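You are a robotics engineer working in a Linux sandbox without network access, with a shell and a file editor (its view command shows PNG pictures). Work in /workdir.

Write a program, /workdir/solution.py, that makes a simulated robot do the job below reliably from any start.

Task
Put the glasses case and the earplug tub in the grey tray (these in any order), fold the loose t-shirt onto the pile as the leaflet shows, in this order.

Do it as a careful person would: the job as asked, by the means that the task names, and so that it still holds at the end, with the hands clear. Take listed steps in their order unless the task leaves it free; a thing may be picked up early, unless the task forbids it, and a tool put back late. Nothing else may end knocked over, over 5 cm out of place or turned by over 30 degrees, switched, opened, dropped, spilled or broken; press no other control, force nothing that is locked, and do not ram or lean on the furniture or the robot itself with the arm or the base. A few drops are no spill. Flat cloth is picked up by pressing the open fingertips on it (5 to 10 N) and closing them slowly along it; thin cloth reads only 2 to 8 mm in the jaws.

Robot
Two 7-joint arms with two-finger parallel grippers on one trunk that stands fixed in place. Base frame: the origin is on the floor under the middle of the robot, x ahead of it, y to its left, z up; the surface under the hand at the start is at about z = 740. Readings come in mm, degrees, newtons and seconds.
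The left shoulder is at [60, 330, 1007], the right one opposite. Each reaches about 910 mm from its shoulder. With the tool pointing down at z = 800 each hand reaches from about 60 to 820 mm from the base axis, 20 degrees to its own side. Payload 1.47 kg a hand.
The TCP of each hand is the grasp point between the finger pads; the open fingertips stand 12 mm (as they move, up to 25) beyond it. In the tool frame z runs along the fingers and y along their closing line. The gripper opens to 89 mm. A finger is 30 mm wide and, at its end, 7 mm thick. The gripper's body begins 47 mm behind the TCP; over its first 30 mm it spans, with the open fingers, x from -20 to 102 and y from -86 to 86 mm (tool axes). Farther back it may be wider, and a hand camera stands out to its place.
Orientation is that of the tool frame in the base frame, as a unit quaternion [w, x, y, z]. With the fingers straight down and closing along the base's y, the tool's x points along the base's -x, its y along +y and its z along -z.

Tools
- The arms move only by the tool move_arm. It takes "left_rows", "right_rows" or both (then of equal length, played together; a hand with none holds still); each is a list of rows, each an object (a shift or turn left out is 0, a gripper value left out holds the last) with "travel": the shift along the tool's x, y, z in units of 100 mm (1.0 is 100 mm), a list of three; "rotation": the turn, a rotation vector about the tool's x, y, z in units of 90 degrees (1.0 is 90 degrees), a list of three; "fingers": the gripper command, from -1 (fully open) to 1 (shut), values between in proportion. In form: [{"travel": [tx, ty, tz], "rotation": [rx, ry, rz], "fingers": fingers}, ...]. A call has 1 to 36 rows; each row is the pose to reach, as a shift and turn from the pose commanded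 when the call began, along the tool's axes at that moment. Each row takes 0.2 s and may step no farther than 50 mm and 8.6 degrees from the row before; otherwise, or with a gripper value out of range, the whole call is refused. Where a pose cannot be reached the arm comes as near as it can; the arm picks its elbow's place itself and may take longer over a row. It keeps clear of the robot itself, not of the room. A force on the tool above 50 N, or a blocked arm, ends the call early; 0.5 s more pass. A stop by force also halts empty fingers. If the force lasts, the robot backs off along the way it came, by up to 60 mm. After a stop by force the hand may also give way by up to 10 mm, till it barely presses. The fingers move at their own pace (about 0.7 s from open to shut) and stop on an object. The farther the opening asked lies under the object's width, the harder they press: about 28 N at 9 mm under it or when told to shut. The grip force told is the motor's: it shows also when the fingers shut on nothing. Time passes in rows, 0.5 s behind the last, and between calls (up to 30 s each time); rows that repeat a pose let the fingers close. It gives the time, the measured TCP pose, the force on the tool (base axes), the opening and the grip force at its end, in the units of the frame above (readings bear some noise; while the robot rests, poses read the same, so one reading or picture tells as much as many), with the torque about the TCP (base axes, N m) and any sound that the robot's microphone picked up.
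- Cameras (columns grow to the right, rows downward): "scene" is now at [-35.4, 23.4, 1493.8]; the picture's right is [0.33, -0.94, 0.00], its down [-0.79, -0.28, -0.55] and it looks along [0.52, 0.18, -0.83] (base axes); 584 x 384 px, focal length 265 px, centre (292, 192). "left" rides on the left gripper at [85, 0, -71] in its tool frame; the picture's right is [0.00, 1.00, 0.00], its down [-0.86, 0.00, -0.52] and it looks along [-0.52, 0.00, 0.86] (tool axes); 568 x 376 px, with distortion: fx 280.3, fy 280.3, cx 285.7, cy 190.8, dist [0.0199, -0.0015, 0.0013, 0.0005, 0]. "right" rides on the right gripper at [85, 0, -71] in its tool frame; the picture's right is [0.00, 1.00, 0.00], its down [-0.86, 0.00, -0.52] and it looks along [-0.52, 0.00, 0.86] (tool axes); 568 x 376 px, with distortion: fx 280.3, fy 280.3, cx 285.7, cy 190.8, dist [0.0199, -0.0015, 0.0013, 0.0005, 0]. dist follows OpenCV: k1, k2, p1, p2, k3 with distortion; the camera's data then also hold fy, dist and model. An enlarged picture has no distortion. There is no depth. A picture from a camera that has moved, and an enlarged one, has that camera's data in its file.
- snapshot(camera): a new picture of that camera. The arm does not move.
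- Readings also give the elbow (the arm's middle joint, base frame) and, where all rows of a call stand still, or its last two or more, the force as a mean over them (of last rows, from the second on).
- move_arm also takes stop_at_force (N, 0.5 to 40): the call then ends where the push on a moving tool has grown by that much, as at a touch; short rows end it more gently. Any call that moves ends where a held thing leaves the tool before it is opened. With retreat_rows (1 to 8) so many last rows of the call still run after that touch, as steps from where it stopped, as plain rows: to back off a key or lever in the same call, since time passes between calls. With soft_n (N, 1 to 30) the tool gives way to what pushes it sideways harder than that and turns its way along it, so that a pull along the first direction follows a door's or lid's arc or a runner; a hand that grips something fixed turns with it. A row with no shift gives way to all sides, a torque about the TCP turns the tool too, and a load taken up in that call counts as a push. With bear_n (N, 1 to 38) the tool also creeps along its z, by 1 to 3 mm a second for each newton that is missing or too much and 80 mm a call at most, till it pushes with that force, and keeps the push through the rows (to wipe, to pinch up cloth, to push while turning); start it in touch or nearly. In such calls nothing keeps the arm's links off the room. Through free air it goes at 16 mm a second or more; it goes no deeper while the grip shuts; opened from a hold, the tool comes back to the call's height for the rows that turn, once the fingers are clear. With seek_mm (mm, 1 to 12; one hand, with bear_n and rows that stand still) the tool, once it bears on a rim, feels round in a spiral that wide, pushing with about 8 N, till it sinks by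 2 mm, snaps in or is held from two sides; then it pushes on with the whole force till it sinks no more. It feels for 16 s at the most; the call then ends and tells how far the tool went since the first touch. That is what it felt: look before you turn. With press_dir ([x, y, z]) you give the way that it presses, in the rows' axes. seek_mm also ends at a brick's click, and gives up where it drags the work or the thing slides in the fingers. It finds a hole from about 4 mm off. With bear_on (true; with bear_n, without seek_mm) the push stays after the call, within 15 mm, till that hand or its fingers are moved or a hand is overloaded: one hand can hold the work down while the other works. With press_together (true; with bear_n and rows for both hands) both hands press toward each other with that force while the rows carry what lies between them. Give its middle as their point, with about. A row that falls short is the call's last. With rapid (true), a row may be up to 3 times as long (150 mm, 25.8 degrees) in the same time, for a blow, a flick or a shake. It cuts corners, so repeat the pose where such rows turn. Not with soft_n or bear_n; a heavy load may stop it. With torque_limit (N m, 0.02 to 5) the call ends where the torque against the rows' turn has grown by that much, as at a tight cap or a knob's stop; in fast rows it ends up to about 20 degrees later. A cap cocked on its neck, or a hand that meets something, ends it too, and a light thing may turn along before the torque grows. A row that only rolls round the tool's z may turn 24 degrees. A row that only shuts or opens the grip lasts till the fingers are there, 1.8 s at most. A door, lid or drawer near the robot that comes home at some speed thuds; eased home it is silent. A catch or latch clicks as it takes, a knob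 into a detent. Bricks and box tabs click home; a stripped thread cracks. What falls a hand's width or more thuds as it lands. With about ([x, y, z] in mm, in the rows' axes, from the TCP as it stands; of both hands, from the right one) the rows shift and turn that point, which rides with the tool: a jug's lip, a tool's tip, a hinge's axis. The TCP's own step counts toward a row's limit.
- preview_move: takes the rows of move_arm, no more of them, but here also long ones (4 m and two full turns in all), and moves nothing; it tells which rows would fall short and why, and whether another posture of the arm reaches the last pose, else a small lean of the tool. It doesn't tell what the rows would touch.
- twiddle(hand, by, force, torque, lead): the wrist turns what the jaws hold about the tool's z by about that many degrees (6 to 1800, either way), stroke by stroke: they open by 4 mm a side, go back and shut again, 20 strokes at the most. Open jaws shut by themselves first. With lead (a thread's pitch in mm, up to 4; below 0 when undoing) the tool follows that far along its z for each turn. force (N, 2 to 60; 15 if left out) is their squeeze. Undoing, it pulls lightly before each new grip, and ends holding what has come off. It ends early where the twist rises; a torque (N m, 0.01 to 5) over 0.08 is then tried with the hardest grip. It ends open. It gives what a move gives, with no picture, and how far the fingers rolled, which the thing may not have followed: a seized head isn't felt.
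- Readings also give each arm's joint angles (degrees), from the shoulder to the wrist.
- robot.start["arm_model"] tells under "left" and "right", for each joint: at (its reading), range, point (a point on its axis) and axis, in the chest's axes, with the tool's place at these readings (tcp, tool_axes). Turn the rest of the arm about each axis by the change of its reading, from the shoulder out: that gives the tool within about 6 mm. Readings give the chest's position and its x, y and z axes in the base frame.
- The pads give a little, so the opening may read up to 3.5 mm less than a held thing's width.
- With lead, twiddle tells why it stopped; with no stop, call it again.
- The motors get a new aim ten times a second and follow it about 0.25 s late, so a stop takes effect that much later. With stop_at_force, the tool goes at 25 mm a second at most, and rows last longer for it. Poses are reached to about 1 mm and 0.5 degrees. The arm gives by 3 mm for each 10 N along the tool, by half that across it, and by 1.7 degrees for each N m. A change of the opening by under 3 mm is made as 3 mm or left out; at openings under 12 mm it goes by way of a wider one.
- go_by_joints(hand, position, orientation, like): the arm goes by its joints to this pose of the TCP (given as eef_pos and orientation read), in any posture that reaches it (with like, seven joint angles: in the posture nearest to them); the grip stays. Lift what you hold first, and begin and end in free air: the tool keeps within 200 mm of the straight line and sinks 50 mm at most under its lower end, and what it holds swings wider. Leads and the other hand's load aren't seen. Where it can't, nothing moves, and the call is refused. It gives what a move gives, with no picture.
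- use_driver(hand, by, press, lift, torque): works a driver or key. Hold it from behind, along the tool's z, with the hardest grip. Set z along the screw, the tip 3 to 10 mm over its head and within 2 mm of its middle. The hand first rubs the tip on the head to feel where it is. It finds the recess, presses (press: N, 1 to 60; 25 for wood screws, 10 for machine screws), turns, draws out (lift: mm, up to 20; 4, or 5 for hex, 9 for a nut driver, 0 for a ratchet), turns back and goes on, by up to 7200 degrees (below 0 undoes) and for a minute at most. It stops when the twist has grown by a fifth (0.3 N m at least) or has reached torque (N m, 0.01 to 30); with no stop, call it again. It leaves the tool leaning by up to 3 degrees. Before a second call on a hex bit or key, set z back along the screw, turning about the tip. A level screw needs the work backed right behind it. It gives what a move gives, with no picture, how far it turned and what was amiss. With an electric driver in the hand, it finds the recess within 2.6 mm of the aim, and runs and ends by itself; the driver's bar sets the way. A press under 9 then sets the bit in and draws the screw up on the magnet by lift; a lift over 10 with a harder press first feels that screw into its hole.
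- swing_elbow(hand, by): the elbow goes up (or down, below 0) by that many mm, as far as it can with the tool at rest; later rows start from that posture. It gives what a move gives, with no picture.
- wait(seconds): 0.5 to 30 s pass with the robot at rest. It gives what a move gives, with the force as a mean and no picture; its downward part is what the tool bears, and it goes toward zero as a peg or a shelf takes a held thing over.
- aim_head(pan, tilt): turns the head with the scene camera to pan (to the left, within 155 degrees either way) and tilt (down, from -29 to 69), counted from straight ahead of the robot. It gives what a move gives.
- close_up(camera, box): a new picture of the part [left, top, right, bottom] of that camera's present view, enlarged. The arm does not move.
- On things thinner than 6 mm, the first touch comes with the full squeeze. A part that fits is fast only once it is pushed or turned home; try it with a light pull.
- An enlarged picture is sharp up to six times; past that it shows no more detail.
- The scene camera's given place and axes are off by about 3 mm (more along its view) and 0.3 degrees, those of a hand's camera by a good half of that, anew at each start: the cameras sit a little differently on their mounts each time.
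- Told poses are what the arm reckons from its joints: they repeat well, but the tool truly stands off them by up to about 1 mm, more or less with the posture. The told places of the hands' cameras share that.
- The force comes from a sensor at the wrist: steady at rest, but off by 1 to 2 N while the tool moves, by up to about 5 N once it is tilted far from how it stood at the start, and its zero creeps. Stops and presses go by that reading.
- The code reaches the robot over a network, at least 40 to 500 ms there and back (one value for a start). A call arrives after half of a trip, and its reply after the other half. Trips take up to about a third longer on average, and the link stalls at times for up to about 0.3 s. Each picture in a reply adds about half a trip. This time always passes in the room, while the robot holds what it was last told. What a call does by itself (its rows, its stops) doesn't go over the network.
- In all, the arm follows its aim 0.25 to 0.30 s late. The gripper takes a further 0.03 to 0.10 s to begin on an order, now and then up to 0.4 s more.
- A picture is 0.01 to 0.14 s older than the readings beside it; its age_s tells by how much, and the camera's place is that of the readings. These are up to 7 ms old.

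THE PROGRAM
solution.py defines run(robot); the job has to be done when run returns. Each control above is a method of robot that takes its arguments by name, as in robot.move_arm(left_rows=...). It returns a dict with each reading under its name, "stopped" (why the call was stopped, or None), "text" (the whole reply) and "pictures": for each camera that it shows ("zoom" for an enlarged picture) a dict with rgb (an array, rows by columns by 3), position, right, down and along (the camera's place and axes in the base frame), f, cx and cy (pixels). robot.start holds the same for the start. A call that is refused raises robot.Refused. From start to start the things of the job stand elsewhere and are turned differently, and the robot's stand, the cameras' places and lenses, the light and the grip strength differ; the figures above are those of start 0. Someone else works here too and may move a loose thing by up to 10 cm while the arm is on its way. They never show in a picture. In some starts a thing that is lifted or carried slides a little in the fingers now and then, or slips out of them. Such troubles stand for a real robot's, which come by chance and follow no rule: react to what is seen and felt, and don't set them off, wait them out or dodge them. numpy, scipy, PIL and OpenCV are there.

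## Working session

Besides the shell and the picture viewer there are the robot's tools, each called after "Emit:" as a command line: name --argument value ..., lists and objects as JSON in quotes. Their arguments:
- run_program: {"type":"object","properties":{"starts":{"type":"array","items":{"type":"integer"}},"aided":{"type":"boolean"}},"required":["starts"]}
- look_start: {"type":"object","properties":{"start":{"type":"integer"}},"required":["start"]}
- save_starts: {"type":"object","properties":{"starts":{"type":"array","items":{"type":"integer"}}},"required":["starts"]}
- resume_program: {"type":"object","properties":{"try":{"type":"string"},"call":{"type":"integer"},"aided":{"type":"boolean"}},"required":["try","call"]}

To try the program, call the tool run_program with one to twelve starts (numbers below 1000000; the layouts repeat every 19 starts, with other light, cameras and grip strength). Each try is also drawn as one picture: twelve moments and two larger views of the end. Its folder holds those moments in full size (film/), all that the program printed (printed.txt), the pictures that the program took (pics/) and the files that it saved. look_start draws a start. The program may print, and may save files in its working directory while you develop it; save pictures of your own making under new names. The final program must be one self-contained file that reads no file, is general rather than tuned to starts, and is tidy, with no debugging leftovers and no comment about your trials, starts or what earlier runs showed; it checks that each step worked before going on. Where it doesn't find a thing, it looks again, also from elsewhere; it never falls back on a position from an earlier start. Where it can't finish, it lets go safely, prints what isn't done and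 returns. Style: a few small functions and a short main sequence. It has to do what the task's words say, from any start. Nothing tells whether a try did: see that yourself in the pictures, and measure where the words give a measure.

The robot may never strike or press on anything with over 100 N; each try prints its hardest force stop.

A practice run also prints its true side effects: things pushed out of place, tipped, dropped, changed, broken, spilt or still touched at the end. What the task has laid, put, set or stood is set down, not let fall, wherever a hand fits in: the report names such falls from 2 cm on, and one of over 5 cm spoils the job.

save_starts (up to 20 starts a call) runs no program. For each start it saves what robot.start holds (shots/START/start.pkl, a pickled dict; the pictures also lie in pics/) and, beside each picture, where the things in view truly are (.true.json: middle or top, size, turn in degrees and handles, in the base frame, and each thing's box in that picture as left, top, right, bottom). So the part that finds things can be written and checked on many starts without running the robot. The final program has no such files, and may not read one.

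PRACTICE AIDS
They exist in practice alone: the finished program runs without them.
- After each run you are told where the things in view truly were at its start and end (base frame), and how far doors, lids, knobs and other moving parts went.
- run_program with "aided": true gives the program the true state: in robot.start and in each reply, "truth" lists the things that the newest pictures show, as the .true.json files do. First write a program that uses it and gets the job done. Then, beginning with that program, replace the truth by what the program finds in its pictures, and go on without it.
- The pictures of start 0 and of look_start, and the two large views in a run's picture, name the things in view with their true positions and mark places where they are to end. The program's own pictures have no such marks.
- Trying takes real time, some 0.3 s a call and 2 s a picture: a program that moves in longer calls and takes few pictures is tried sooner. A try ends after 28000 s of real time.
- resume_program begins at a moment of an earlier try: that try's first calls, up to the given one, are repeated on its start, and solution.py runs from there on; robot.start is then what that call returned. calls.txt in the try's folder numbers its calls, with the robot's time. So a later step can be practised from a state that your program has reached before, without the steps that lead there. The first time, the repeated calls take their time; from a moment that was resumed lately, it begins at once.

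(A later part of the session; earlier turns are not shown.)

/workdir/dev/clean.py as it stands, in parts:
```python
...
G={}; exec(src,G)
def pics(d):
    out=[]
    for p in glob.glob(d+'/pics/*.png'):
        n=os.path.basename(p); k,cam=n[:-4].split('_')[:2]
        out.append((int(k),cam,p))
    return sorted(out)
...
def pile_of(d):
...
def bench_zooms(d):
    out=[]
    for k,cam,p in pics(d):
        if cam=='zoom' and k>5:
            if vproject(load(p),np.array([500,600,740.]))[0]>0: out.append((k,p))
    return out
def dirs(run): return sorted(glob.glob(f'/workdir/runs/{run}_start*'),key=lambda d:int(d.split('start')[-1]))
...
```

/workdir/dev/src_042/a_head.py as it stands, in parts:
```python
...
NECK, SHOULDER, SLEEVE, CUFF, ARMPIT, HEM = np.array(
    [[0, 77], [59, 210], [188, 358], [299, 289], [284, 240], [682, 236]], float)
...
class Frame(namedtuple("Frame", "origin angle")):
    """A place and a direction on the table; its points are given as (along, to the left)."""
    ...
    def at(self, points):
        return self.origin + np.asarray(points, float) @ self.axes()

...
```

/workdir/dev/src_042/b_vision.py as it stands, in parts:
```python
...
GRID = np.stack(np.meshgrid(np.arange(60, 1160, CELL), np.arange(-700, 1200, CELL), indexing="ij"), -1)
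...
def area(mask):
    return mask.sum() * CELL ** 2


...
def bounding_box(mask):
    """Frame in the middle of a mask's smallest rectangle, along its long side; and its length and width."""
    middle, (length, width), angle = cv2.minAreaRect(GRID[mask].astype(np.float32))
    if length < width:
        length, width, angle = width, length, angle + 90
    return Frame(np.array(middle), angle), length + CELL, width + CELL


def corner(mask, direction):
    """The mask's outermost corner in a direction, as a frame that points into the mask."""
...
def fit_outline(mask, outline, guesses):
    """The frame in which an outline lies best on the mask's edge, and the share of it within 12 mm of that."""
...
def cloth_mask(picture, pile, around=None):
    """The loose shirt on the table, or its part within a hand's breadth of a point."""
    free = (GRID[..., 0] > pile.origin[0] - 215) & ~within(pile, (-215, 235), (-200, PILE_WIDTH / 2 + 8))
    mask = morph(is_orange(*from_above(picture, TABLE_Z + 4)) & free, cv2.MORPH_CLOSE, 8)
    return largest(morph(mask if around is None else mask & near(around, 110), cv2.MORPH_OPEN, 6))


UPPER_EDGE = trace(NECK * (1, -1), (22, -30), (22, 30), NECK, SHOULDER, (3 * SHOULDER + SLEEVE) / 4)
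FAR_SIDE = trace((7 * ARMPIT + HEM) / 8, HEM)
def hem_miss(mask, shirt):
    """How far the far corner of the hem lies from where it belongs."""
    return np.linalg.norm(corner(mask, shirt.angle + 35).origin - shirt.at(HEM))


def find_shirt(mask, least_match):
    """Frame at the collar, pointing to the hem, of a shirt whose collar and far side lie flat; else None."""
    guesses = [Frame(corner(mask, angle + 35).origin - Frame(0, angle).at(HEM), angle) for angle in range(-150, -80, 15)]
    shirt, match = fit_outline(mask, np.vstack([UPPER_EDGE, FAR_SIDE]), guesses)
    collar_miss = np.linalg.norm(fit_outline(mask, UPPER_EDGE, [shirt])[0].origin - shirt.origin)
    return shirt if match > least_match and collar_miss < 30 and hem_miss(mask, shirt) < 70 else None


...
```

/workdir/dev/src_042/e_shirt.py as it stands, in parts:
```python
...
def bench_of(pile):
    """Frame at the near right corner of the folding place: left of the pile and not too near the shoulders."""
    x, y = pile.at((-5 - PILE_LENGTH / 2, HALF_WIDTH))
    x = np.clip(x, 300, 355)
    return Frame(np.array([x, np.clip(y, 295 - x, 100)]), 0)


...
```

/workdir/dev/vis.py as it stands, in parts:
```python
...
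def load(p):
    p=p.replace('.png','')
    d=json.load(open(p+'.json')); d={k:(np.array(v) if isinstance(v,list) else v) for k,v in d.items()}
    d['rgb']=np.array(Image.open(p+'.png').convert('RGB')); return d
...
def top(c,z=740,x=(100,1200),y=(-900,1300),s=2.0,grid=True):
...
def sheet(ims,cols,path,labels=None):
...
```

View /tmp/a.png

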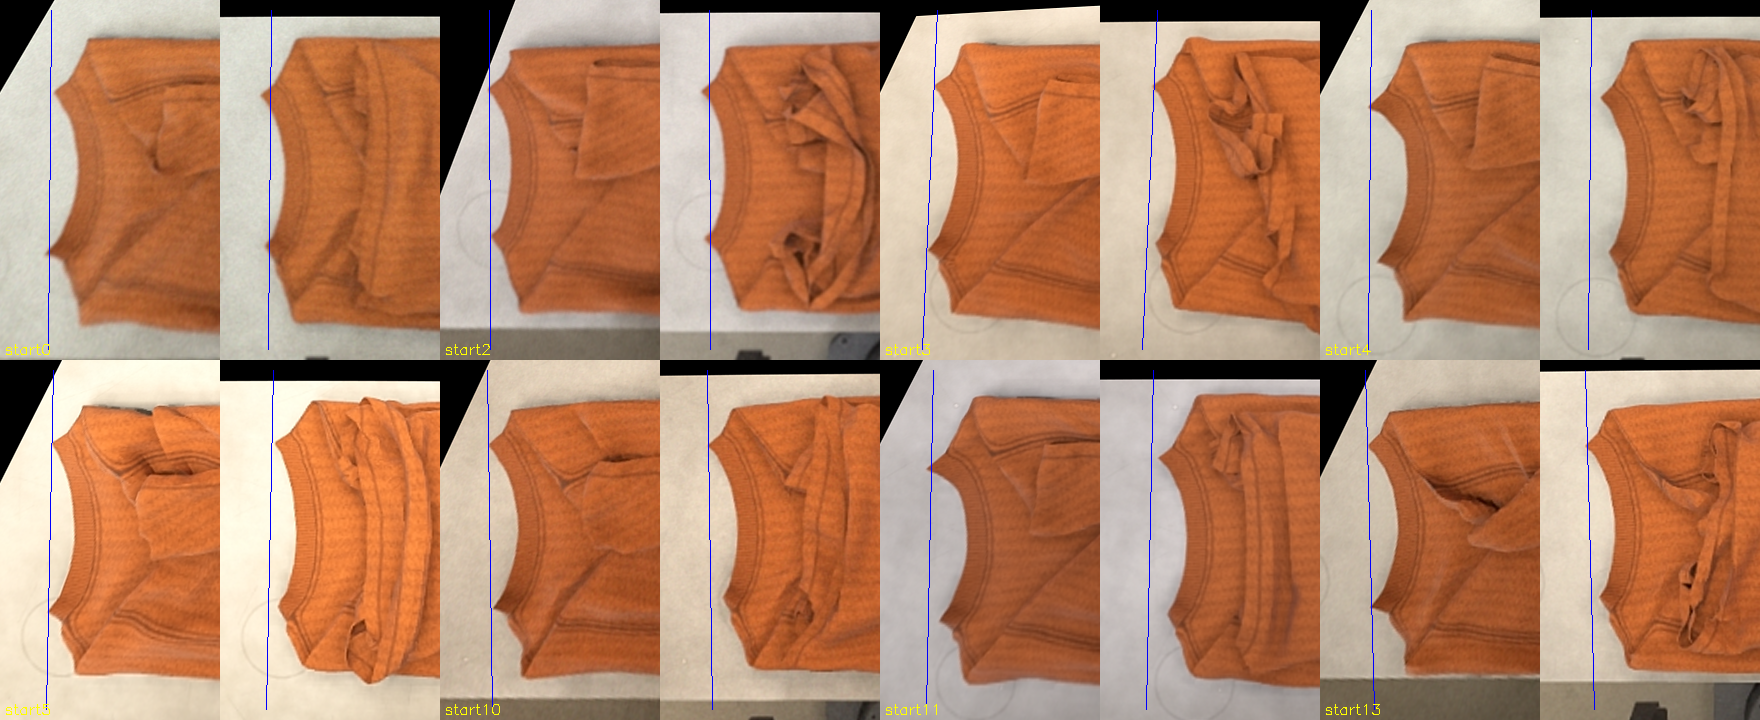

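```bash
cd /workdir; ls /tmp/cscans_041.pkl && python3 dev/cshow.py 041 | cut -c1-220; grep -H "" runs/041*/printed.txt | cut -c1-200
```

```text
/tmp/cscans_041.pkl
1007 234 x [-169.  181.] y [-149.  137.] size [350. 286.] stick(R,L,near,far) [np.float64(12.0), np.float64(12.0), np.float64(4.0), np.float64(12.0)] med 28.0 4 ['something stands up']
1007 260 x [-167.  181.] y [-147.  137.] size [348. 284.] stick(R,L,near,far) [np.float64(8.0), np.float64(12.0), np.float64(4.0), np.float64(17.0)] med 26.0 4 []
1007 286 x [-167.  181.] y [-151.  135.] size [348. 286.] stick(R,L,near,far) [np.float64(14.0), np.float64(10.0), np.float64(4.0), np.float64(30.0)] med 26.0 2 []
1007 305 x [-167.  181.] y [-151.  135.] size [348. 286.] stick(R,L,near,far) [np.float64(14.0), np.float64(12.0), np.float64(4.0), np.float64(18.0)] med 26.0 2 []
1007 323 x [-169.  181.] y [-151.  135.] size [350. 286.] stick(R,L,near,far) [np.float64(14.0), np.float64(10.0), np.float64(6.0), np.float64(26.0)] med 26.0 3 []
1009 207 empty
1009 311 empty
1009 511 x [-179.  177.] y [-151.  133.] size [356. 284.] stick(R,L,near,far) [np.float64(12.0), np.float64(8.0), np.float64(8.0), np.float64(26.0)] med 30.0 4 []
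1009 538 x [-175.  175.] y [-147.  131.] size [350. 278.] stick(R,L,near,far) [np.float64(8.0), np.float64(8.0), np.float64(6.0), np.float64(26.0)] med 28.0 4 []
1009 565 x [-177.  173.] y [-147.  137.] size [350. 284.] stick(R,L,near,far) [np.float64(8.0), np.float64(14.0), np.float64(6.0), np.float64(24.0)] med 30.0 4 []
1009 591 x [-177.  173.] y [-147.  133.] size [350. 280.] stick(R,L,near,far) [np.float64(8.0), np.float64(10.0), np.float64(6.0), np.float64(24.0)] med 28.0 3 []
1009 613 x [-177.  171.] y [-147.  137.] size [348. 284.] stick(R,L,near,far) [np.float64(8.0), np.float64(12.0), np.float64(6.0), np.float64(22.0)] med 30.0 4 []
1014 233 x [-179.  159.] y [-141.  147.] size [338. 288.] stick(R,L,near,far) [np.float64(6.0), np.float64(2.0), np.float64(8.0), np.float64(20.0)] med 26.0 4 ["it is not the pile's size", 'something stands up']
1014 258 x [-179.  159.] y [-143.  147.] size [338. 290.] stick(R,L,near,far) [np.float64(4.0), np.float64(2.0), np.float64(8.0), np.float64(20.0)] med 24.0 2 ["it is not the pile's size", 'something stands up']
1014 275 x [-179.  157.] y [-145.  147.] size [336. 292.] stick(R,L,near,far) [np.float64(6.0), np.float64(2.0), np.float64(8.0), np.float64(18.0)] med 24.0 2 ["its edges are not on the pile's", "it is not the pile's siz
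1014 291 x [-179.  157.] y [-145.  149.] size [336. 294.] stick(R,L,near,far) [np.float64(6.0), np.float64(4.0), np.float64(8.0), np.float64(18.0)] med 24.0 1 ["its edges are not on the pile's", "it is not the pile's siz
1014 465 empty
1014 657 x [-171.  173.] y [-141.  143.] size [344. 284.] stick(R,L,near,far) [np.float64(4.0), np.float64(8.0), np.float64(4.0), np.float64(19.0)] med 24.0 2 []
1014 675 x [-169.  175.] y [-141.  145.] size [344. 286.] stick(R,L,near,far) [np.float64(4.0), np.float64(6.0), np.float64(0.0), np.float64(22.0)] med 22.0 1 []
1014 689 x [-171.  173.] y [-143.  145.] size [344. 288.] stick(R,L,near,far) [np.float64(6.0), np.float64(6.0), np.float64(4.0), np.float64(20.0)] med 24.0 0 []
1016 237 x [-179.  175.] y [-139.  159.] size [354. 298.] stick(R,L,near,far) [np.float64(6.0), np.float64(12.0), np.float64(12.0), np.float64(24.0)] med 30.0 4 ['something stands up']
1016 261 x [-179.  175.] y [-139.  161.] size [354. 300.] stick(R,L,near,far) [np.float64(10.0), np.float64(14.0), np.float64(12.0), np.float64(24.0)] med 28.0 4 ['something stands up']
1016 285 x [-177.  175.] y [-137.  157.] size [352. 294.] stick(R,L,near,far) [np.float64(8.0), np.float64(8.0), np.float64(10.0), np.float64(24.0)] med 26.0 2 []
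1016 303 x [-177.  173.] y [-139.  157.] size [350. 296.] stick(R,L,near,far) [np.float64(8.0), np.float64(10.0), np.float64(10.0), np.float64(22.0)] med 26.0 2 []
1016 321 x [-177.  173.] y [-137.  155.] size [350. 292.] stick(R,L,near,far) [np.float64(8.0), np.float64(8.0), np.float64(10.0), np.float64(22.0)] med 26.0 1 []
1017 235 x [-167.  169.] y [-155.  129.] size [336. 284.] stick(R,L,near,far) [np.float64(24.0), np.float64(8.0), np.float64(4.0), np.float64(12.0)] med 22.0 3 ["it is not the pile's size", 'something sticks out']
1017 258 x [-167.  173.] y [-151.  129.] size [340. 280.] stick(R,L,near,far) [np.float64(18.0), np.float64(8.0), np.float64(4.0), np.float64(16.0)] med 22.0 1 ['something sticks out']
1017 272 x [-167.  173.] y [-151.  129.] size [340. 280.] stick(R,L,near,far) [np.float64(22.0), np.float64(8.0), np.float64(4.0), np.float64(18.0)] med 20.0 0 ['something sticks out']
1017 286 x [-167.  173.] y [-153.  129.] size [340. 282.] stick(R,L,near,far) [np.float64(20.0), np.float64(8.0), np.float64(4.0), np.float64(20.0)] med 20.0 0 ['something sticks out', 'its collar is off the middle']
1017 400 empty
1017 458 empty
1017 557 empty
1017 833 x [-169.  175.] y [-147.  139.] size [344. 286.] stick(R,L,near,far) [np.float64(14.0), np.float64(4.0), np.float64(6.0), np.float64(16.0)] med 22.0 2 []
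1017 851 x [-167.  173.] y [-149.  139.] size [340. 288.] stick(R,L,near,far) [np.float64(20.0), np.float64(4.0), np.float64(4.0), np.float64(14.0)] med 22.0 4 ['something sticks out']
1017 876 x [-167.  175.] y [-147.  139.] size [342. 286.] stick(R,L,near,far) [np.float64(18.0), np.float64(4.0), np.float64(4.0), np.float64(18.0)] med 22.0 0 ['something sticks out']
1018 231 x [-173.  161.] y [-149.  145.] size [334. 294.] stick(R,L,near,far) [np.float64(14.0), np.float64(12.0), np.float64(2.0), np.float64(22.0)] med 20.0 3 ["it is not the pile's size"]
1018 253 x [-175.  161.] y [-145.  145.] size [336. 290.] stick(R,L,near,far) [np.float64(14.0), np.float64(12.0), np.float64(4.0), np.float64(20.0)] med 20.0 0 ["it is not the pile's size"]
1018 269 x [-175.  161.] y [-145.  145.] size [336. 290.] stick(R,L,near,far) [np.float64(14.0), np.float64(12.0), np.float64(4.0), np.float64(20.0)] med 20.0 0 ["it is not the pile's size"]
1018 574 x [-171.  167.] y [-147.  133.] size [338. 280.] stick(R,L,near,far) [np.float64(16.0), np.float64(6.0), np.float64(2.0), np.float64(24.0)] med 22.0 1 ["it is not the pile's size", 'something sticks out']
1018 588 x [-171.  165.] y [-149.  133.] size [336. 282.] stick(R,L,near,far) [np.float64(18.0), np.float64(8.0), np.float64(2.0), np.float64(22.0)] med 22.0 0 ["it is not the pile's size", 'something sticks out']
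1018 601 x [-171.  165.] y [-149.  133.] size [336. 282.] stick(R,L,near,far) [np.float64(20.0), np.float64(8.0), np.float64(2.0), np.float64(22.0)] med 22.0 0 ["it is not the pile's size", 'something sticks out']
1018 713 empty
1018 782 empty
1018 944 x [-169.  165.] y [-133.  151.] size [334. 284.] stick(R,L,near,far) [np.float64(6.0), np.float64(18.0), np.float64(2.0), np.float64(18.0)] med 24.0 4 ["it is not the pile's size", 'something sticks out', 'somet
1019 229 x [-175.  167.] y [-149.  139.] size [342. 288.] stick(R,L,near,far) [np.float64(6.0), np.float64(4.0), np.float64(6.0), np.float64(16.0)] med 26.0 4 ['something stands up']
1019 254 x [-173.  165.] y [-153.  139.] size [338. 292.] stick(R,L,near,far) [np.float64(10.0), np.float64(6.0), np.float64(6.0), np.float64(14.0)] med 26.0 4 ["it is not the pile's size"]
1019 280 x [-175.  163.] y [-155.  139.] size [338. 294.] stick(R,L,near,far) [np.float64(10.0), np.float64(4.0), np.float64(6.0), np.float64(14.0)] med 24.0 2 ["it is not the pile's size"]
1019 298 x [-177.  167.] y [-153.  139.] size [344. 292.] stick(R,L,near,far) [np.float64(8.0), np.float64(4.0), np.float64(8.0), np.float64(18.0)] med 26.0 1 []
1019 314 x [-173.  167.] y [-153.  139.] size [340. 292.] stick(R,L,near,far) [np.float64(8.0), np.float64(4.0), np.float64(4.0), np.float64(16.0)] med 26.0 1 []
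1020 229 x [-177.  161.] y [-141.  135.] size [338. 276.] stick(R,L,near,far) [np.float64(12.0), np.float64(4.0), np.float64(10.0), np.float64(16.0)] med 28.0 4 ["it is not the pile's size", 'something stands up', 'its c
1020 243 x [-179.  159.] y [-141.  135.] size [338. 276.] stick(R,L,near,far) [np.float64(10.0), np.float64(4.0), np.float64(12.0), np.float64(12.0)] med 28.0 4 ["it is not the pile's size", 'something stands up', 'its c
1020 361 empty
1020 432 empty
1020 503 empty
1020 572 empty
1020 729 empty
1022 233 x [-179.  179.] y [-133.  155.] size [358. 288.] stick(R,L,near,far) [np.float64(6.0), np.float64(20.0), np.float64(8.0), np.float64(34.0)] med 20.0 3 ['something sticks out']
1022 256 x [-179.  175.] y [-137.  155.] size [354. 292.] stick(R,L,near,far) [np.float64(8.0), np.float64(20.0), np.float64(8.0), np.float64(30.0)] med 22.0 1 ['something sticks out']
1022 270 x [-181.  175.] y [-135.  155.] size [356. 290.] stick(R,L,near,far) [np.float64(6.0), np.float64(20.0), np.float64(10.0), np.float64(30.0)] med 20.0 1 ['something sticks out']
1022 285 x [-179.  175.] y [-133.  155.] size [354. 288.] stick(R,L,near,far) [np.float64(6.0), np.float64(20.0), np.float64(8.0), np.float64(30.0)] med 20.0 0 ['something sticks out']
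1022 301 x [-181.  175.] y [-133.  155.] size [356. 288.] stick(R,L,near,far) [np.float64(6.0), np.float64(20.0), np.float64(10.0), np.float64(30.0)] med 20.0 0 ['something sticks out']
1022 482 x [-167.  173.] y [-133.  133.] size [340. 266.] stick(R,L,near,far) [np.float64(6.0), np.float64(4.0), np.float64(0.0), np.float64(18.0)] med 26.0 4 ['something stands up', 'its collar is creased']
1022 507 x [-167.  175.] y [-137.  135.] size [342. 272.] stick(R,L,near,far) [np.float64(12.0), np.float64(6.0), np.float64(2.0), np.float64(26.0)] med 24.0 1 ['its collar is creased']
1022 521 x [-167.  171.] y [-133.  133.] size [338. 266.] stick(R,L,near,far) [np.float64(8.0), np.float64(6.0), np.float64(0.0), np.float64(20.0)] med 24.0 1 ["it is not the pile's size", 'its collar is creased']
1022 534 x [-167.  171.] y [-131.  135.] size [338. 266.] stick(R,L,near,far) [np.float64(4.0), np.float64(8.0), np.float64(2.0), np.float64(20.0)] med 24.0 1 ["it is not the pile's size", 'its collar is creased']
1022 548 x [-167.  171.] y [-131.  133.] size [338. 264.] stick(R,L,near,far) [np.float64(6.0), np.float64(8.0), np.float64(1.0), np.float64(20.0)] med 22.0 1 ["it is not the pile's size"]
1022 564 x [-167.  171.] y [-131.  133.] size [338. 264.] stick(R,L,near,far) [np.float64(6.0), np.float64(8.0), np.float64(2.0), np.float64(21.0)] med 24.0 0 ["it is not the pile's size", 'its collar is creased']
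1022 673 empty
1022 947 x [-173.  181.] y [-137.  153.] size [354. 290.] stick(R,L,near,far) [np.float64(10.0), np.float64(18.0), np.float64(6.0), np.float64(24.0)] med 22.0 0 ['something sticks out']
1023 232 x [-173.  159.] y [-141.  139.] size [332. 280.] stick(R,L,near,far) [np.float64(10.0), np.float64(6.0), np.float64(4.0), np.float64(20.0)] med 22.0 2 ["it is not the pile's size", 'something stands up']
1023 249 x [-175.  159.] y [-143.  139.] size [334. 282.] stick(R,L,near,far) [np.float64(14.0), np.float64(6.0), np.float64(6.0), np.float64(20.0)] med 22.0 1 ["it is not the pile's size"]
1023 265 x [-177.  161.] y [-143.  139.] size [338. 282.] stick(R,L,near,far) [np.float64(12.0), np.float64(6.0), np.float64(8.0), np.float64(22.0)] med 22.0 1 ["it is not the pile's size"]
1023 279 x [-177.  159.] y [-143.  139.] size [336. 282.] stick(R,L,near,far) [np.float64(12.0), np.float64(6.0), np.float64(8.0), np.float64(18.0)] med 22.0 1 ["it is not the pile's size"]
1023 295 x [-177.  159.] y [-143.  139.] size [336. 282.] stick(R,L,near,far) [np.float64(14.0), np.float64(6.0), np.float64(8.0), np.float64(20.0)] med 22.0 0 ["it is not the pile's size"]
1023 309 x [-177.  159.] y [-143.  139.] size [336. 282.] stick(R,L,near,far) [np.float64(14.0), np.float64(6.0), np.float64(8.0), np.float64(18.0)] med 22.0 1 ["it is not the pile's size"]
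1023 567 empty
1023 730 x [-173.  177.] y [-141.  155.] size [350. 296.] stick(R,L,near,far) [np.float64(16.0), np.float64(12.0), np.float64(6.0), np.float64(28.0)] med 24.0 4 ['something sticks out']
1023 756 x [-173.  177.] y [-137.  155.] size [350. 292.] stick(R,L,near,far) [np.float64(12.0), np.float64(12.0), np.float64(6.0), np.float64(30.0)] med 22.0 0 []
1024 231 x [-167.  177.] y [-145.  137.] size [344. 282.] stick(R,L,near,far) [np.float64(16.0), np.float64(6.0), np.float64(2.0), np.float64(22.0)] med 26.0 4 ['something sticks out', 'something stands up']
1024 256 x [-165.  177.] y [-149.  137.] size [342. 286.] stick(R,L,near,far) [np.float64(20.0), np.float64(10.0), np.float64(2.0), np.float64(24.0)] med 22.0 0 ['something sticks out']
1024 270 x [-165.  177.] y [-147.  137.] size [342. 284.] stick(R,L,near,far) [np.float64(20.0), np.float64(12.0), np.float64(2.0), np.float64(24.0)] med 20.0 2 ['something sticks out']
1024 444 empty
1024 771 empty
1024 839 empty
1025 233 x [-167.  171.] y [-139.  151.] size [338. 290.] stick(R,L,near,far) [np.float64(12.0), np.float64(12.0), np.float64(4.0), np.float64(16.0)] med 22.0 4 ["it is not the pile's size", 'something stands up']
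1025 259 x [-165.  175.] y [-141.  149.] size [340. 290.] stick(R,L,near,far) [np.float64(12.0), np.float64(8.0), np.float64(2.0), np.float64(20.0)] med 22.0 4 []
1025 283 x [-165.  175.] y [-135.  151.] size [340. 286.] stick(R,L,near,far) [np.float64(10.0), np.float64(10.0), np.float64(2.0), np.float64(20.0)] med 20.0 0 []
runs/041_start1007/printed.txt:Done.
runs/041_start1009/printed.txt:Setback with the t-shirt: the shirt, 699 by 285, is not a straight strip.
runs/041_start1009/printed.txt:Setback with the t-shirt: the shirt does not lie flat.
runs/041_start1009/printed.txt:Done.
runs/041_start1014/printed.txt:Setback with the t-shirt: its edges are not on the pile's, it is not the pile's size, something stands up.
runs/041_start1014/printed.txt:Setback with the t-shirt: a hand holds no cloth.
runs/041_start1014/printed.txt:Done.
runs/041_start1016/printed.txt:Done.
runs/041_start1017/printed.txt:Setback with the t-shirt: something sticks out.
runs/041_start1017/printed.txt:Setback with the t-shirt: the shirt does not lie flat.
runs/041_start1017/printed.txt:Setback with the t-shirt: a hand holds no cloth.
runs/041_start1017/printed.txt:Setback with the t-shirt: the shirt does not lie flat.
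runs/041_start1017/printed.txt:Setback with the t-shirt: something sticks out.
runs/041_start1017/printed.txt:Giving up: the t-shirt does not lie neatly on the pile. Not done: t-shirt onto the pile.
runs/041_start1018/printed.txt:Setback with the t-shirt: it is not the pile's size.
runs/041_start1018/printed.txt:Setback with the t-shirt: it is not the pile's size, something sticks out.
runs/041_start1018/printed.txt:Setback with the t-shirt: the shirt does not lie flat.
runs/041_start1018/printed.txt:solution.py:154: RuntimeWarning: Mean of empty slice.
runs/041_start1018/printed.txt:  return Frame(tip, bearing(points[np.linalg.norm(points - tip, axis=1) < 50].mean(0) - tip))
runs/041_start1018/printed.txt:
numpy/_core/_methods.py:136: RuntimeWarning: invalid value encountered in 
runs/041_start1018/printed.txt:  ret = um.true_divide(
runs/041_start1018/printed.txt:Setback with the t-shirt: the shirt does not lie flat.
runs/041_start1018/printed.txt:Setback with the t-shirt: it is not the pile's size, something sticks out, something stands up, its collar is off the middle, its collar is creased.
runs/041_start1018/printed.txt:Giving up: the t-shirt does not lie neatly on the pile. Not done: t-shirt onto the pile.
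runs/041_start1019/printed.txt:Done.
runs/041_start1020/printed.txt:Setback with the t-shirt: it is not the pile's size, something stands up, its collar is creased.
runs/041_start1020/printed.txt:Setback with the t-shirt: the shirt does not lie flat.
runs/041_start1020/printed.txt:Setback with the t-shirt: the shirt does not lie flat.
runs/041_start1020/printed.txt:Setback with the t-shirt: the shirt does not lie flat.
runs/041_start1020/printed.txt:Setback with the t-shirt: the shirt does not lie flat.
runs/041_start1020/printed.txt:Setback with the t-shirt: the shirt does not lie flat.
runs/041_start1020/printed.txt:Setback with the t-shirt: the shirt does not lie flat.
runs/041_start1020/printed.txt:Giving up: the t-shirt does not lie neatly on the pile. Not done: t-shirt onto the pile.
runs/041_start1022/printed.txt:Setback with the t-shirt: something sticks out.
runs/041_start1022/printed.txt:Setback with the t-shirt: it is not the pile's size.
runs/041_start1022/printed.txt:Setback with the t-shirt: the shirt does not lie flat.
runs/041_start1022/printed.txt:Setback with the t-shirt: something sticks out.
runs/041_start1022/printed.txt:Giving up: the t-shirt does not lie neatly on the pile. Not done: t-shirt onto the pile.
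runs/041_start1023/printed.txt:Setback with the t-shirt: it is not the pile's size.
runs/041_start1023/printed.txt:Setback with the t-shirt: the shirt does not lie flat.
runs/041_start1023/printed.txt:Done.
runs/041_start1024/printed.txt:Setback with the t-shirt: something sticks out.
runs/041_start1024/printed.txt:Setback with the t-shirt: the shirt does not lie flat.
runs/041_start1024/printed.txt:Setback with the t-shirt: the shirt does not lie flat.
runs/041_start1024/printed.txt:Setback with the t-shirt: the shirt does not lie flat.
runs/041_start1024/printed.txt:Setback with the t-shirt: a hand holds no cloth.
runs/041_start1024/printed.txt:Giving up: the t-shirt does not lie neatly on the pile. Not done: t-shirt onto the pile.
runs/041_start1025/printed.txt:Done.
```

```bash
cd /workdir; cat > dev/t_fit2.py <<'E'
import sys,re; sys.path.insert(0,'/workdir/dev')
from clean import *
globals().update({k:v for k,v in G.items() if k not in('load','sheet','top','__name__','pics')})
import warnings; warnings.simplefilter('ignore')
from multiprocessing import Pool
def pile_any(d):
    if os.path.exists(d+'/steps.pkl'):
        o,a=next(v['frames'][0] for v in pickle.load(open(d+'/steps.pkl','rb')).values() if v['frames']); return Frame(np.array(o),a)
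    return pile_of(d)
def one(d):
    pile=pile_any(d); Z=bench_zooms(d); P=pics(d); out=[]
    for i,(k,p) in enumerate(Z):
        if i<1: continue
        prev=Z[i-1][0]; between=[cam for kk,cam,pp in P if prev<kk<k]
        c=load(p); mask=cloth_mask(c,pile)
        if area(mask)<15000: continue
        kind='turn' if between==['left','right','scene'] else 'spread' if between[:2]==['left','scene'] and between[-2:]==['right','scene'] else 'other'
        if kind=='turn' and bounding_box(mask)[2]<330: kind='strip'
        out.append((d.split('/')[-1],k,p,kind,(pile.origin,pile.angle),np.packbits(mask)))
    return out
if __name__=='__main__':
    with Pool(3) as p: R=sum(p.map(one,sum([dirs(r) for r in sys.argv[1].split(',')],[])),[])
    pickle.dump(R,open('/tmp/bench.pkl','wb'))
    import collections; print(collections.Counter(r[3] for r in R))
E
time python3 dev/t_fit2.py 039,040,041,042; ls runs | cut -c1-3 | sort | uniq -c | tail -8
```

```text
Counter({'spread': 200, 'turn': 92, 'other': 73, 'strip': 52})
      1 035
      1 036
     12 037
     12 038
     12 039
     12 040
     12 041
     12 042
real	0m14.964s
user	0m23.960s
sys	0m4.542s
```

```bash
cd /workdir; cat > dev/t_fit3.py <<'E'
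import sys,re; sys.path.insert(0,'/workdir/dev')
from clean import *
globals().update({k:v for k,v in G.items() if k not in('load','sheet','top','__name__','pics')})
import warnings; warnings.simplefilter('ignore')
from multiprocessing import Pool
R=pickle.load(open('/tmp/bench.pkl','rb'))
def unpack(m): return np.unpackbits(m)[:GRID.shape[0]*GRID.shape[1]].reshape(GRID.shape[:2])>0
def fits(r):
    mask=unpack(r[5]); out=[]
    for angle in range(-150,-80,15):
        g=Frame(corner(mask, angle + 35).origin - Frame(0, angle).at(HEM), angle)
        s,m=fit_outline(mask, np.vstack([UPPER_EDGE, FAR_SIDE]), [g])
        u,um=fit_outline(mask, UPPER_EDGE, [s])
        out.append((tuple(s.origin),s.angle,m,np.linalg.norm(u.origin - s.origin),hem_miss(mask,s),tuple(u.origin),u.angle,um))
    old=find_shirt(mask,0.65)
    return out,None if old is None else (tuple(old.origin),old.angle)
if __name__=='__main__':
    S=[r for r in R if r[3] in('spread','turn')]
    with Pool(2) as p: F=p.map(fits,S)
    pickle.dump(list(zip(S,F)),open('/tmp/fits.pkl','wb'))
E
time python3 dev/t_fit3.py; cat > dev/t_fit4.py <<'E'
import sys; sys.path.insert(0,'/workdir/dev')
from t_fit3 import *
A=pickle.load(open('/tmp/fits.pkl','rb'))
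def show(items,cols=8,s=3.8):
    ims=[];L=[]
    for r,frames,label in items:
        pile=Frame(*r[4]); o=bench_of(pile).origin; X=(o[0]-60,o[0]+580); Y=(o[1]-20,o[1]+830)
        im=np.ascontiguousarray(top(load(r[2]),z=744,x=X,y=Y,s=s,grid=False))
        for f,col in zip(frames,((0,0,255),(0,255,0))):
            for q in f.at(np.vstack([UPPER_EDGE,FAR_SIDE])): cv2.circle(im,(int((Y[1]-q[1])/s),int((X[1]-q[0])/s)),1,col,-1)
        ims.append(im); L.append(r[0][1:].replace('_start',':')+f':{r[1]} '+label)
    sheet(ims,cols,'/tmp/a.png',L)
if __name__=='__main__':
    items=[]
    for r,(F,old) in A:
        if r[3]!='spread' or old is not None: continue
        ok=[f for f in F if f[2]>0.65 and f[3]<30 and f[4]<70]
        if ok:
            f=max(ok,key=lambda f:f[2]); items.append((r,[Frame(np.array(f[0]),f[1])],'%.2f'%f[2]))
    print(len(items), sum(r[3]=='spread' and old is not None for r,(F,old) in A)); show(items,6,3)
E
python3 dev/t_fit4.py
```

```text
0 77
real	0m33.168s
user	1m4.269s
sys	0m0.089s
Traceback (most recent call last):
  File "/workdir/dev/t_fit4.py", line 20, in <module>
    print(len(items), sum(r[3]=='spread' and old is not None for r,(F,old) in A)); show(items,6,3)
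                                                                                   ~~~~^^^^^^^^^^^
  File "/workdir/dev/t_fit4.py", line 12, in show
    sheet(ims,cols,'/tmp/a.png',L)
    ~~~~~^^^^^^^^^^^^^^^^^^^^^^^^^
  File "/workdir/dev/vis.py", line 31, in sheet
    h=max(i.shape[0] for i in ims); w=max(i.shape[1] for i in ims); rows=-(-len(ims)//cols)
ValueError: max() iterable argument is empty
```

View /tmp/a.png

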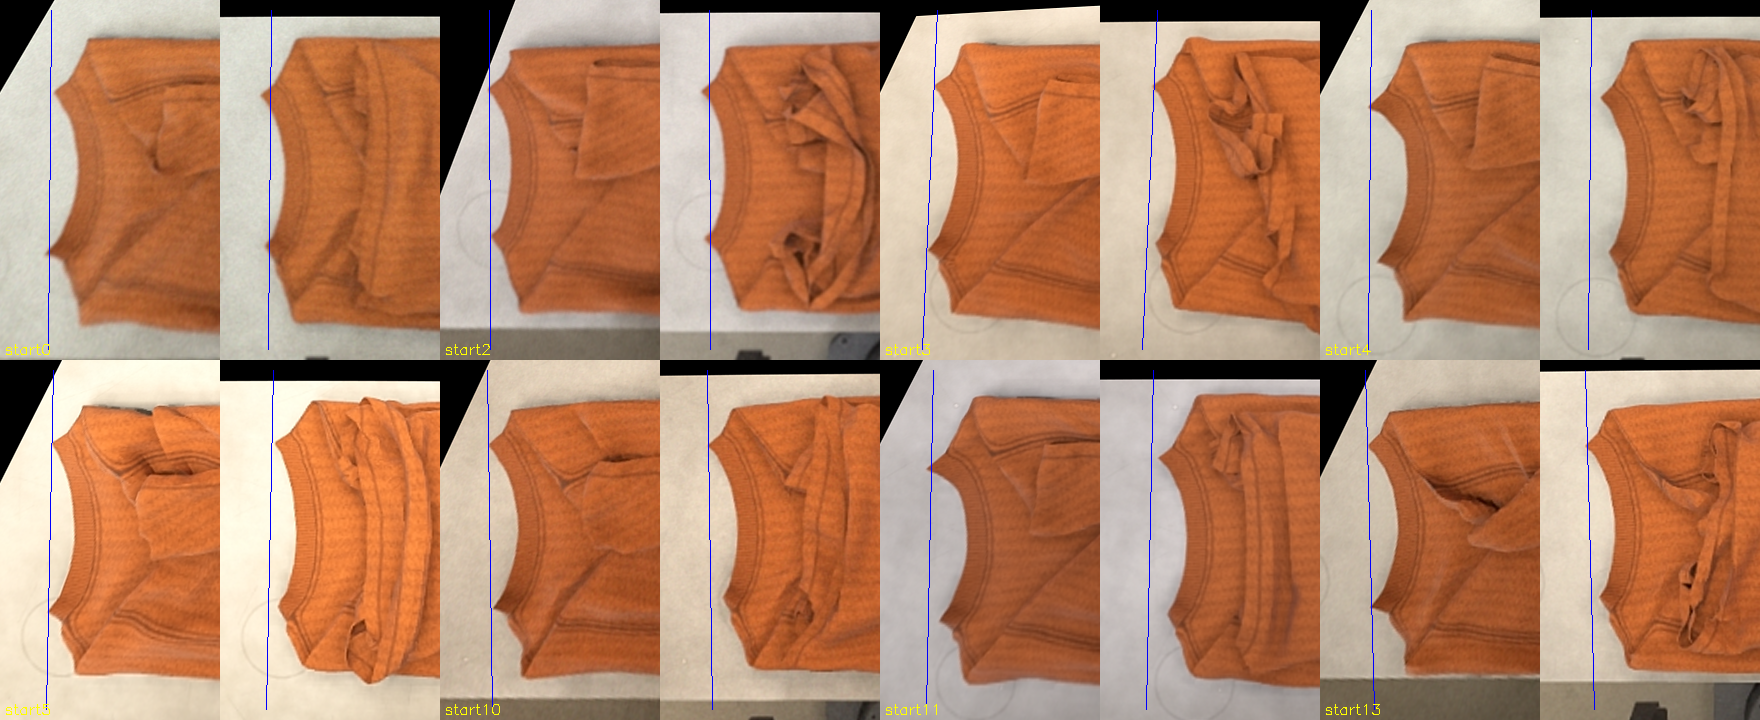

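```bash
cd /workdir; cat > /tmp/t.py <<'E'
import sys; sys.path.insert(0,'/workdir/dev')
from t_fit4 import *
for r,(F,old) in A:
    if r[0]=='042_start17': print(r[1],r[3],old,[(np.round(f[0]),round(f[1]),round(f[2],2),round(f[3]),round(f[4])) for f in F])
print([ (r[1],r[3]) for r in R if r[0]=='042_start17'])
print([(k,c) for k,c,p in pics('/workdir/runs/042_start17') if k>110])
E
python3 /tmp/t.py
```

```text
157 spread None [(array([658., 626.]), -141, np.float64(0.84), 49, 48), (array([658., 626.]), -141, np.float64(0.84), 49, 48), (array([658., 626.]), -141, np.float64(0.84), 49, 48), (array([344., 802.]), -116, np.float64(0.27), 25, 65), (array([301., 728.]), -62, np.float64(0.3), 88, 74)]
188 spread ((np.float64(605.9069316978441), np.float64(707.0353149003154)), np.float64(-135.99051165679032)) [(array([606., 707.]), -136, np.float64(0.97), 2, 35), (array([606., 707.]), -136, np.float64(0.97), 2, 35), (array([606., 707.]), -136, np.float64(0.97), 2, 35), (array([210., 619.]), -104, np.float64(0.22), 99, 171), (array([307., 806.]), -67, np.float64(0.41), 115, 78)]
211 turn ((np.float64(456.46902670297226), np.float64(782.3507441412596)), np.float64(-89.28653215265511)) [(array([456., 782.]), -89, np.float64(0.94), 12, 26), (array([456., 782.]), -89, np.float64(0.94), 12, 26), (array([456., 782.]), -89, np.float64(0.94), 12, 26), (array([456., 782.]), -89, np.float64(0.94), 12, 26), (array([456., 782.]), -89, np.float64(0.94), 12, 26)]
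233 turn None [(array([407., 752.]), -80, np.float64(0.86), 38, 12), (array([407., 752.]), -80, np.float64(0.86), 38, 12), (array([407., 752.]), -80, np.float64(0.86), 38, 12), (array([407., 752.]), -80, np.float64(0.86), 38, 12), (array([407., 752.]), -80, np.float64(0.86), 38, 12)]
256 turn None [(array([400., 761.]), -85, np.float64(0.86), 37, 22), (array([400., 761.]), -85, np.float64(0.86), 37, 22), (array([400., 761.]), -85, np.float64(0.86), 37, 22), (array([409., 762.]), -86, np.float64(0.91), 28, 26), (array([400., 761.]), -85, np.float64(0.86), 37, 22)]
277 turn None [(array([615., 738.]), -122, np.float64(0.44), 33, 102), (array([615., 738.]), -122, np.float64(0.44), 33, 102), (array([386., 744.]), -78, np.float64(0.8), 69, 37), (array([386., 744.]), -78, np.float64(0.8), 69, 37), (array([386., 744.]), -78, np.float64(0.8), 69, 37)]
[(157, 'spread'), (188, 'spread'), (211, 'turn'), (233, 'turn'), (256, 'turn'), (277, 'turn')]
[(111, 'scene'), (114, 'right'), (120, 'scene'), (121, 'zoom'), (124, 'left'), (134, 'scene'), (136, 'right'), (156, 'scene'), (157, 'zoom'), (160, 'left'), (170, 'scene'), (172, 'right'), (187, 'scene'), (188, 'zoom'), (191, 'left'), (192, 'right'), (210, 'scene'), (211, 'zoom'), (214, 'left'), (215, 'right'), (232, 'scene'), (233, 'zoom'), (236, 'left'), (237, 'right'), (255, 'scene'), (256, 'zoom'), (259, 'left'), (260, 'right'), (276, 'scene'), (277, 'zoom'), (281, 'scene')]
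```

```bash
cd /workdir; cat > /tmp/t.py <<'E'
import sys; sys.path.insert(0,'/workdir/dev')
from t_fit4 import *
items=[]
for r,(F,old) in A:
    f=max(F,key=lambda f:f[2])
    if old is None and f[2]>0.65 and f[4]<75:
        items.append((r,[Frame(np.array(f[0]),f[1]),Frame(np.array(f[5]),f[6])],'%s %.2f c%.0f u%.2f'%(r[3][0],f[2],f[3],f[7])))
print(len(items)); show(items,6,2.9)
print('accepted spreads: collar miss',sorted(round(max(F,key=lambda f:f[2])[3]) for r,(F,old) in A if r[3]=='spread' and old is not None))
print('accepted turns: match',sorted(round(max(F,key=lambda f:f[2])[2],2) for r,(F,old) in A if r[3]=='turn' and old is not None))
print('accepted turns: collar',sorted(round(max(F,key=lambda f:f[2])[3]) for r,(F,old) in A if r[3]=='turn' and old is not None))
E
python3 /tmp/t.py | sed 's/np.float64//g'
```

```text
18
accepted spreads: collar miss [1, 1, 1, 1, 1, 1, 1, 1, 1, 2, 2, 2, 2, 2, 2, 2, 2, 3, 3, 3, 3, 3, 3, 4, 4, 4, 4, 5, 5, 5, 5, 5, 5, 5, 5, 5, 5, 5, 6, 6, 7, 7, 7, 7, 7, 7, 7, 8, 8, 8, 8, 8, 8, 9, 9, 10, 10, 11, 11, 11, 12, 12, 12, 13, 13, 13, 14, 14, 14, 15, 15, 16, 17, 17, 17, 19, 19]
accepted turns: match [(0.75), (0.8), (0.83), (0.86), (0.88), (0.89), (0.91), (0.92), (0.92), (0.94), (0.95), (0.95), (0.95), (0.95), (0.97), (0.97), (0.97), (0.97), (0.97), (0.98), (0.98), (0.98), (0.98), (0.98), (0.98), (0.98), (0.98), (0.98), (0.98), (0.98), (0.98), (0.98), (1.0), (1.0), (1.0), (1.0), (1.0), (1.0), (1.0), (1.0), (1.0), (1.0), (1.0), (1.0), (1.0), (1.0), (1.0), (1.0), (1.0), (1.0), (1.0), (1.0), (1.0), (1.0), (1.0), (1.0), (1.0), (1.0), (1.0), (1.0), (1.0), (1.0), (1.0), (1.0), (1.0), (1.0), (1.0), (1.0), (1.0), (1.0), (1.0), (1.0), (1.0), (1.0)]
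accepted turns: collar [1, 1, 1, 1, 1, 1, 1, 1, 2, 2, 2, 2, 2, 2, 2, 2, 2, 2, 2, 2, 2, 2, 3, 3, 3, 3, 3, 3, 3, 3, 3, 3, 3, 4, 4, 4, 4, 4, 4, 4, 4, 4, 5, 5, 5, 5, 5, 5, 6, 6, 6, 6, 6, 6, 6, 7, 7, 7, 7, 7, 8, 8, 8, 8, 9, 9, 10, 10, 10, 10, 12, 13, 21, 23]
```

View /tmp/a.png

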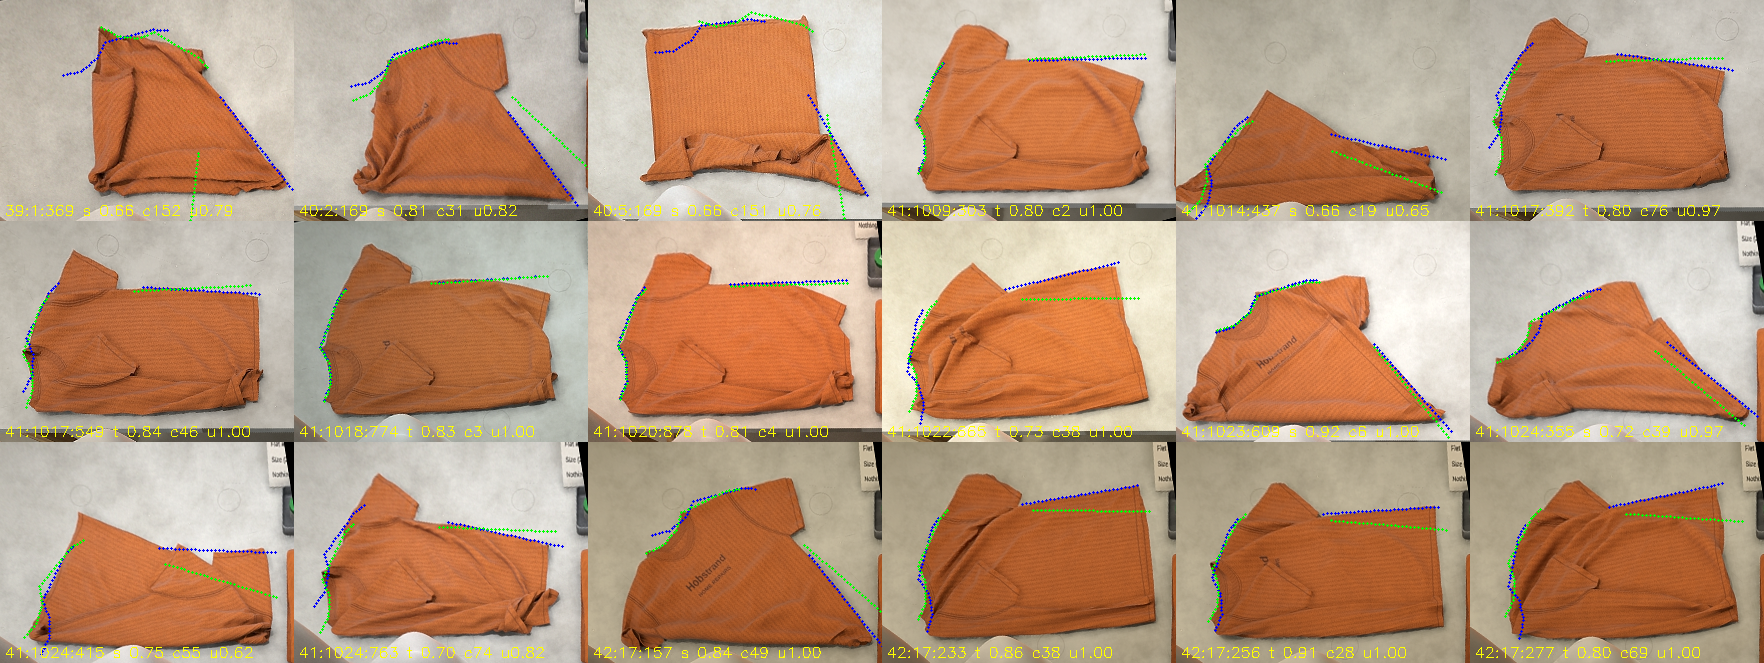

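```bash
cd /workdir; cat > /tmp/t.py <<'E'
import sys; sys.path.insert(0,'/workdir/dev')
from t_fit4 import *
items=[]
for run,n in (('041',7),('042',14)):
    for kind in ('turn','strip'):
        seen=set()
        for r in R:
            if r[0].startswith(run) and r[3]==kind and r[0] not in seen and r[0] not in('042_start17','042_start6','042_start14') and len(seen)<8:
                seen.add(r[0]); b=bounding_box(unpack(r[5])); items.append((r,[],'%.0fx%.0f'%b[1:]))
show(items,8,3.75)
E
python3 /tmp/t.py
```

```text
(no output)
```

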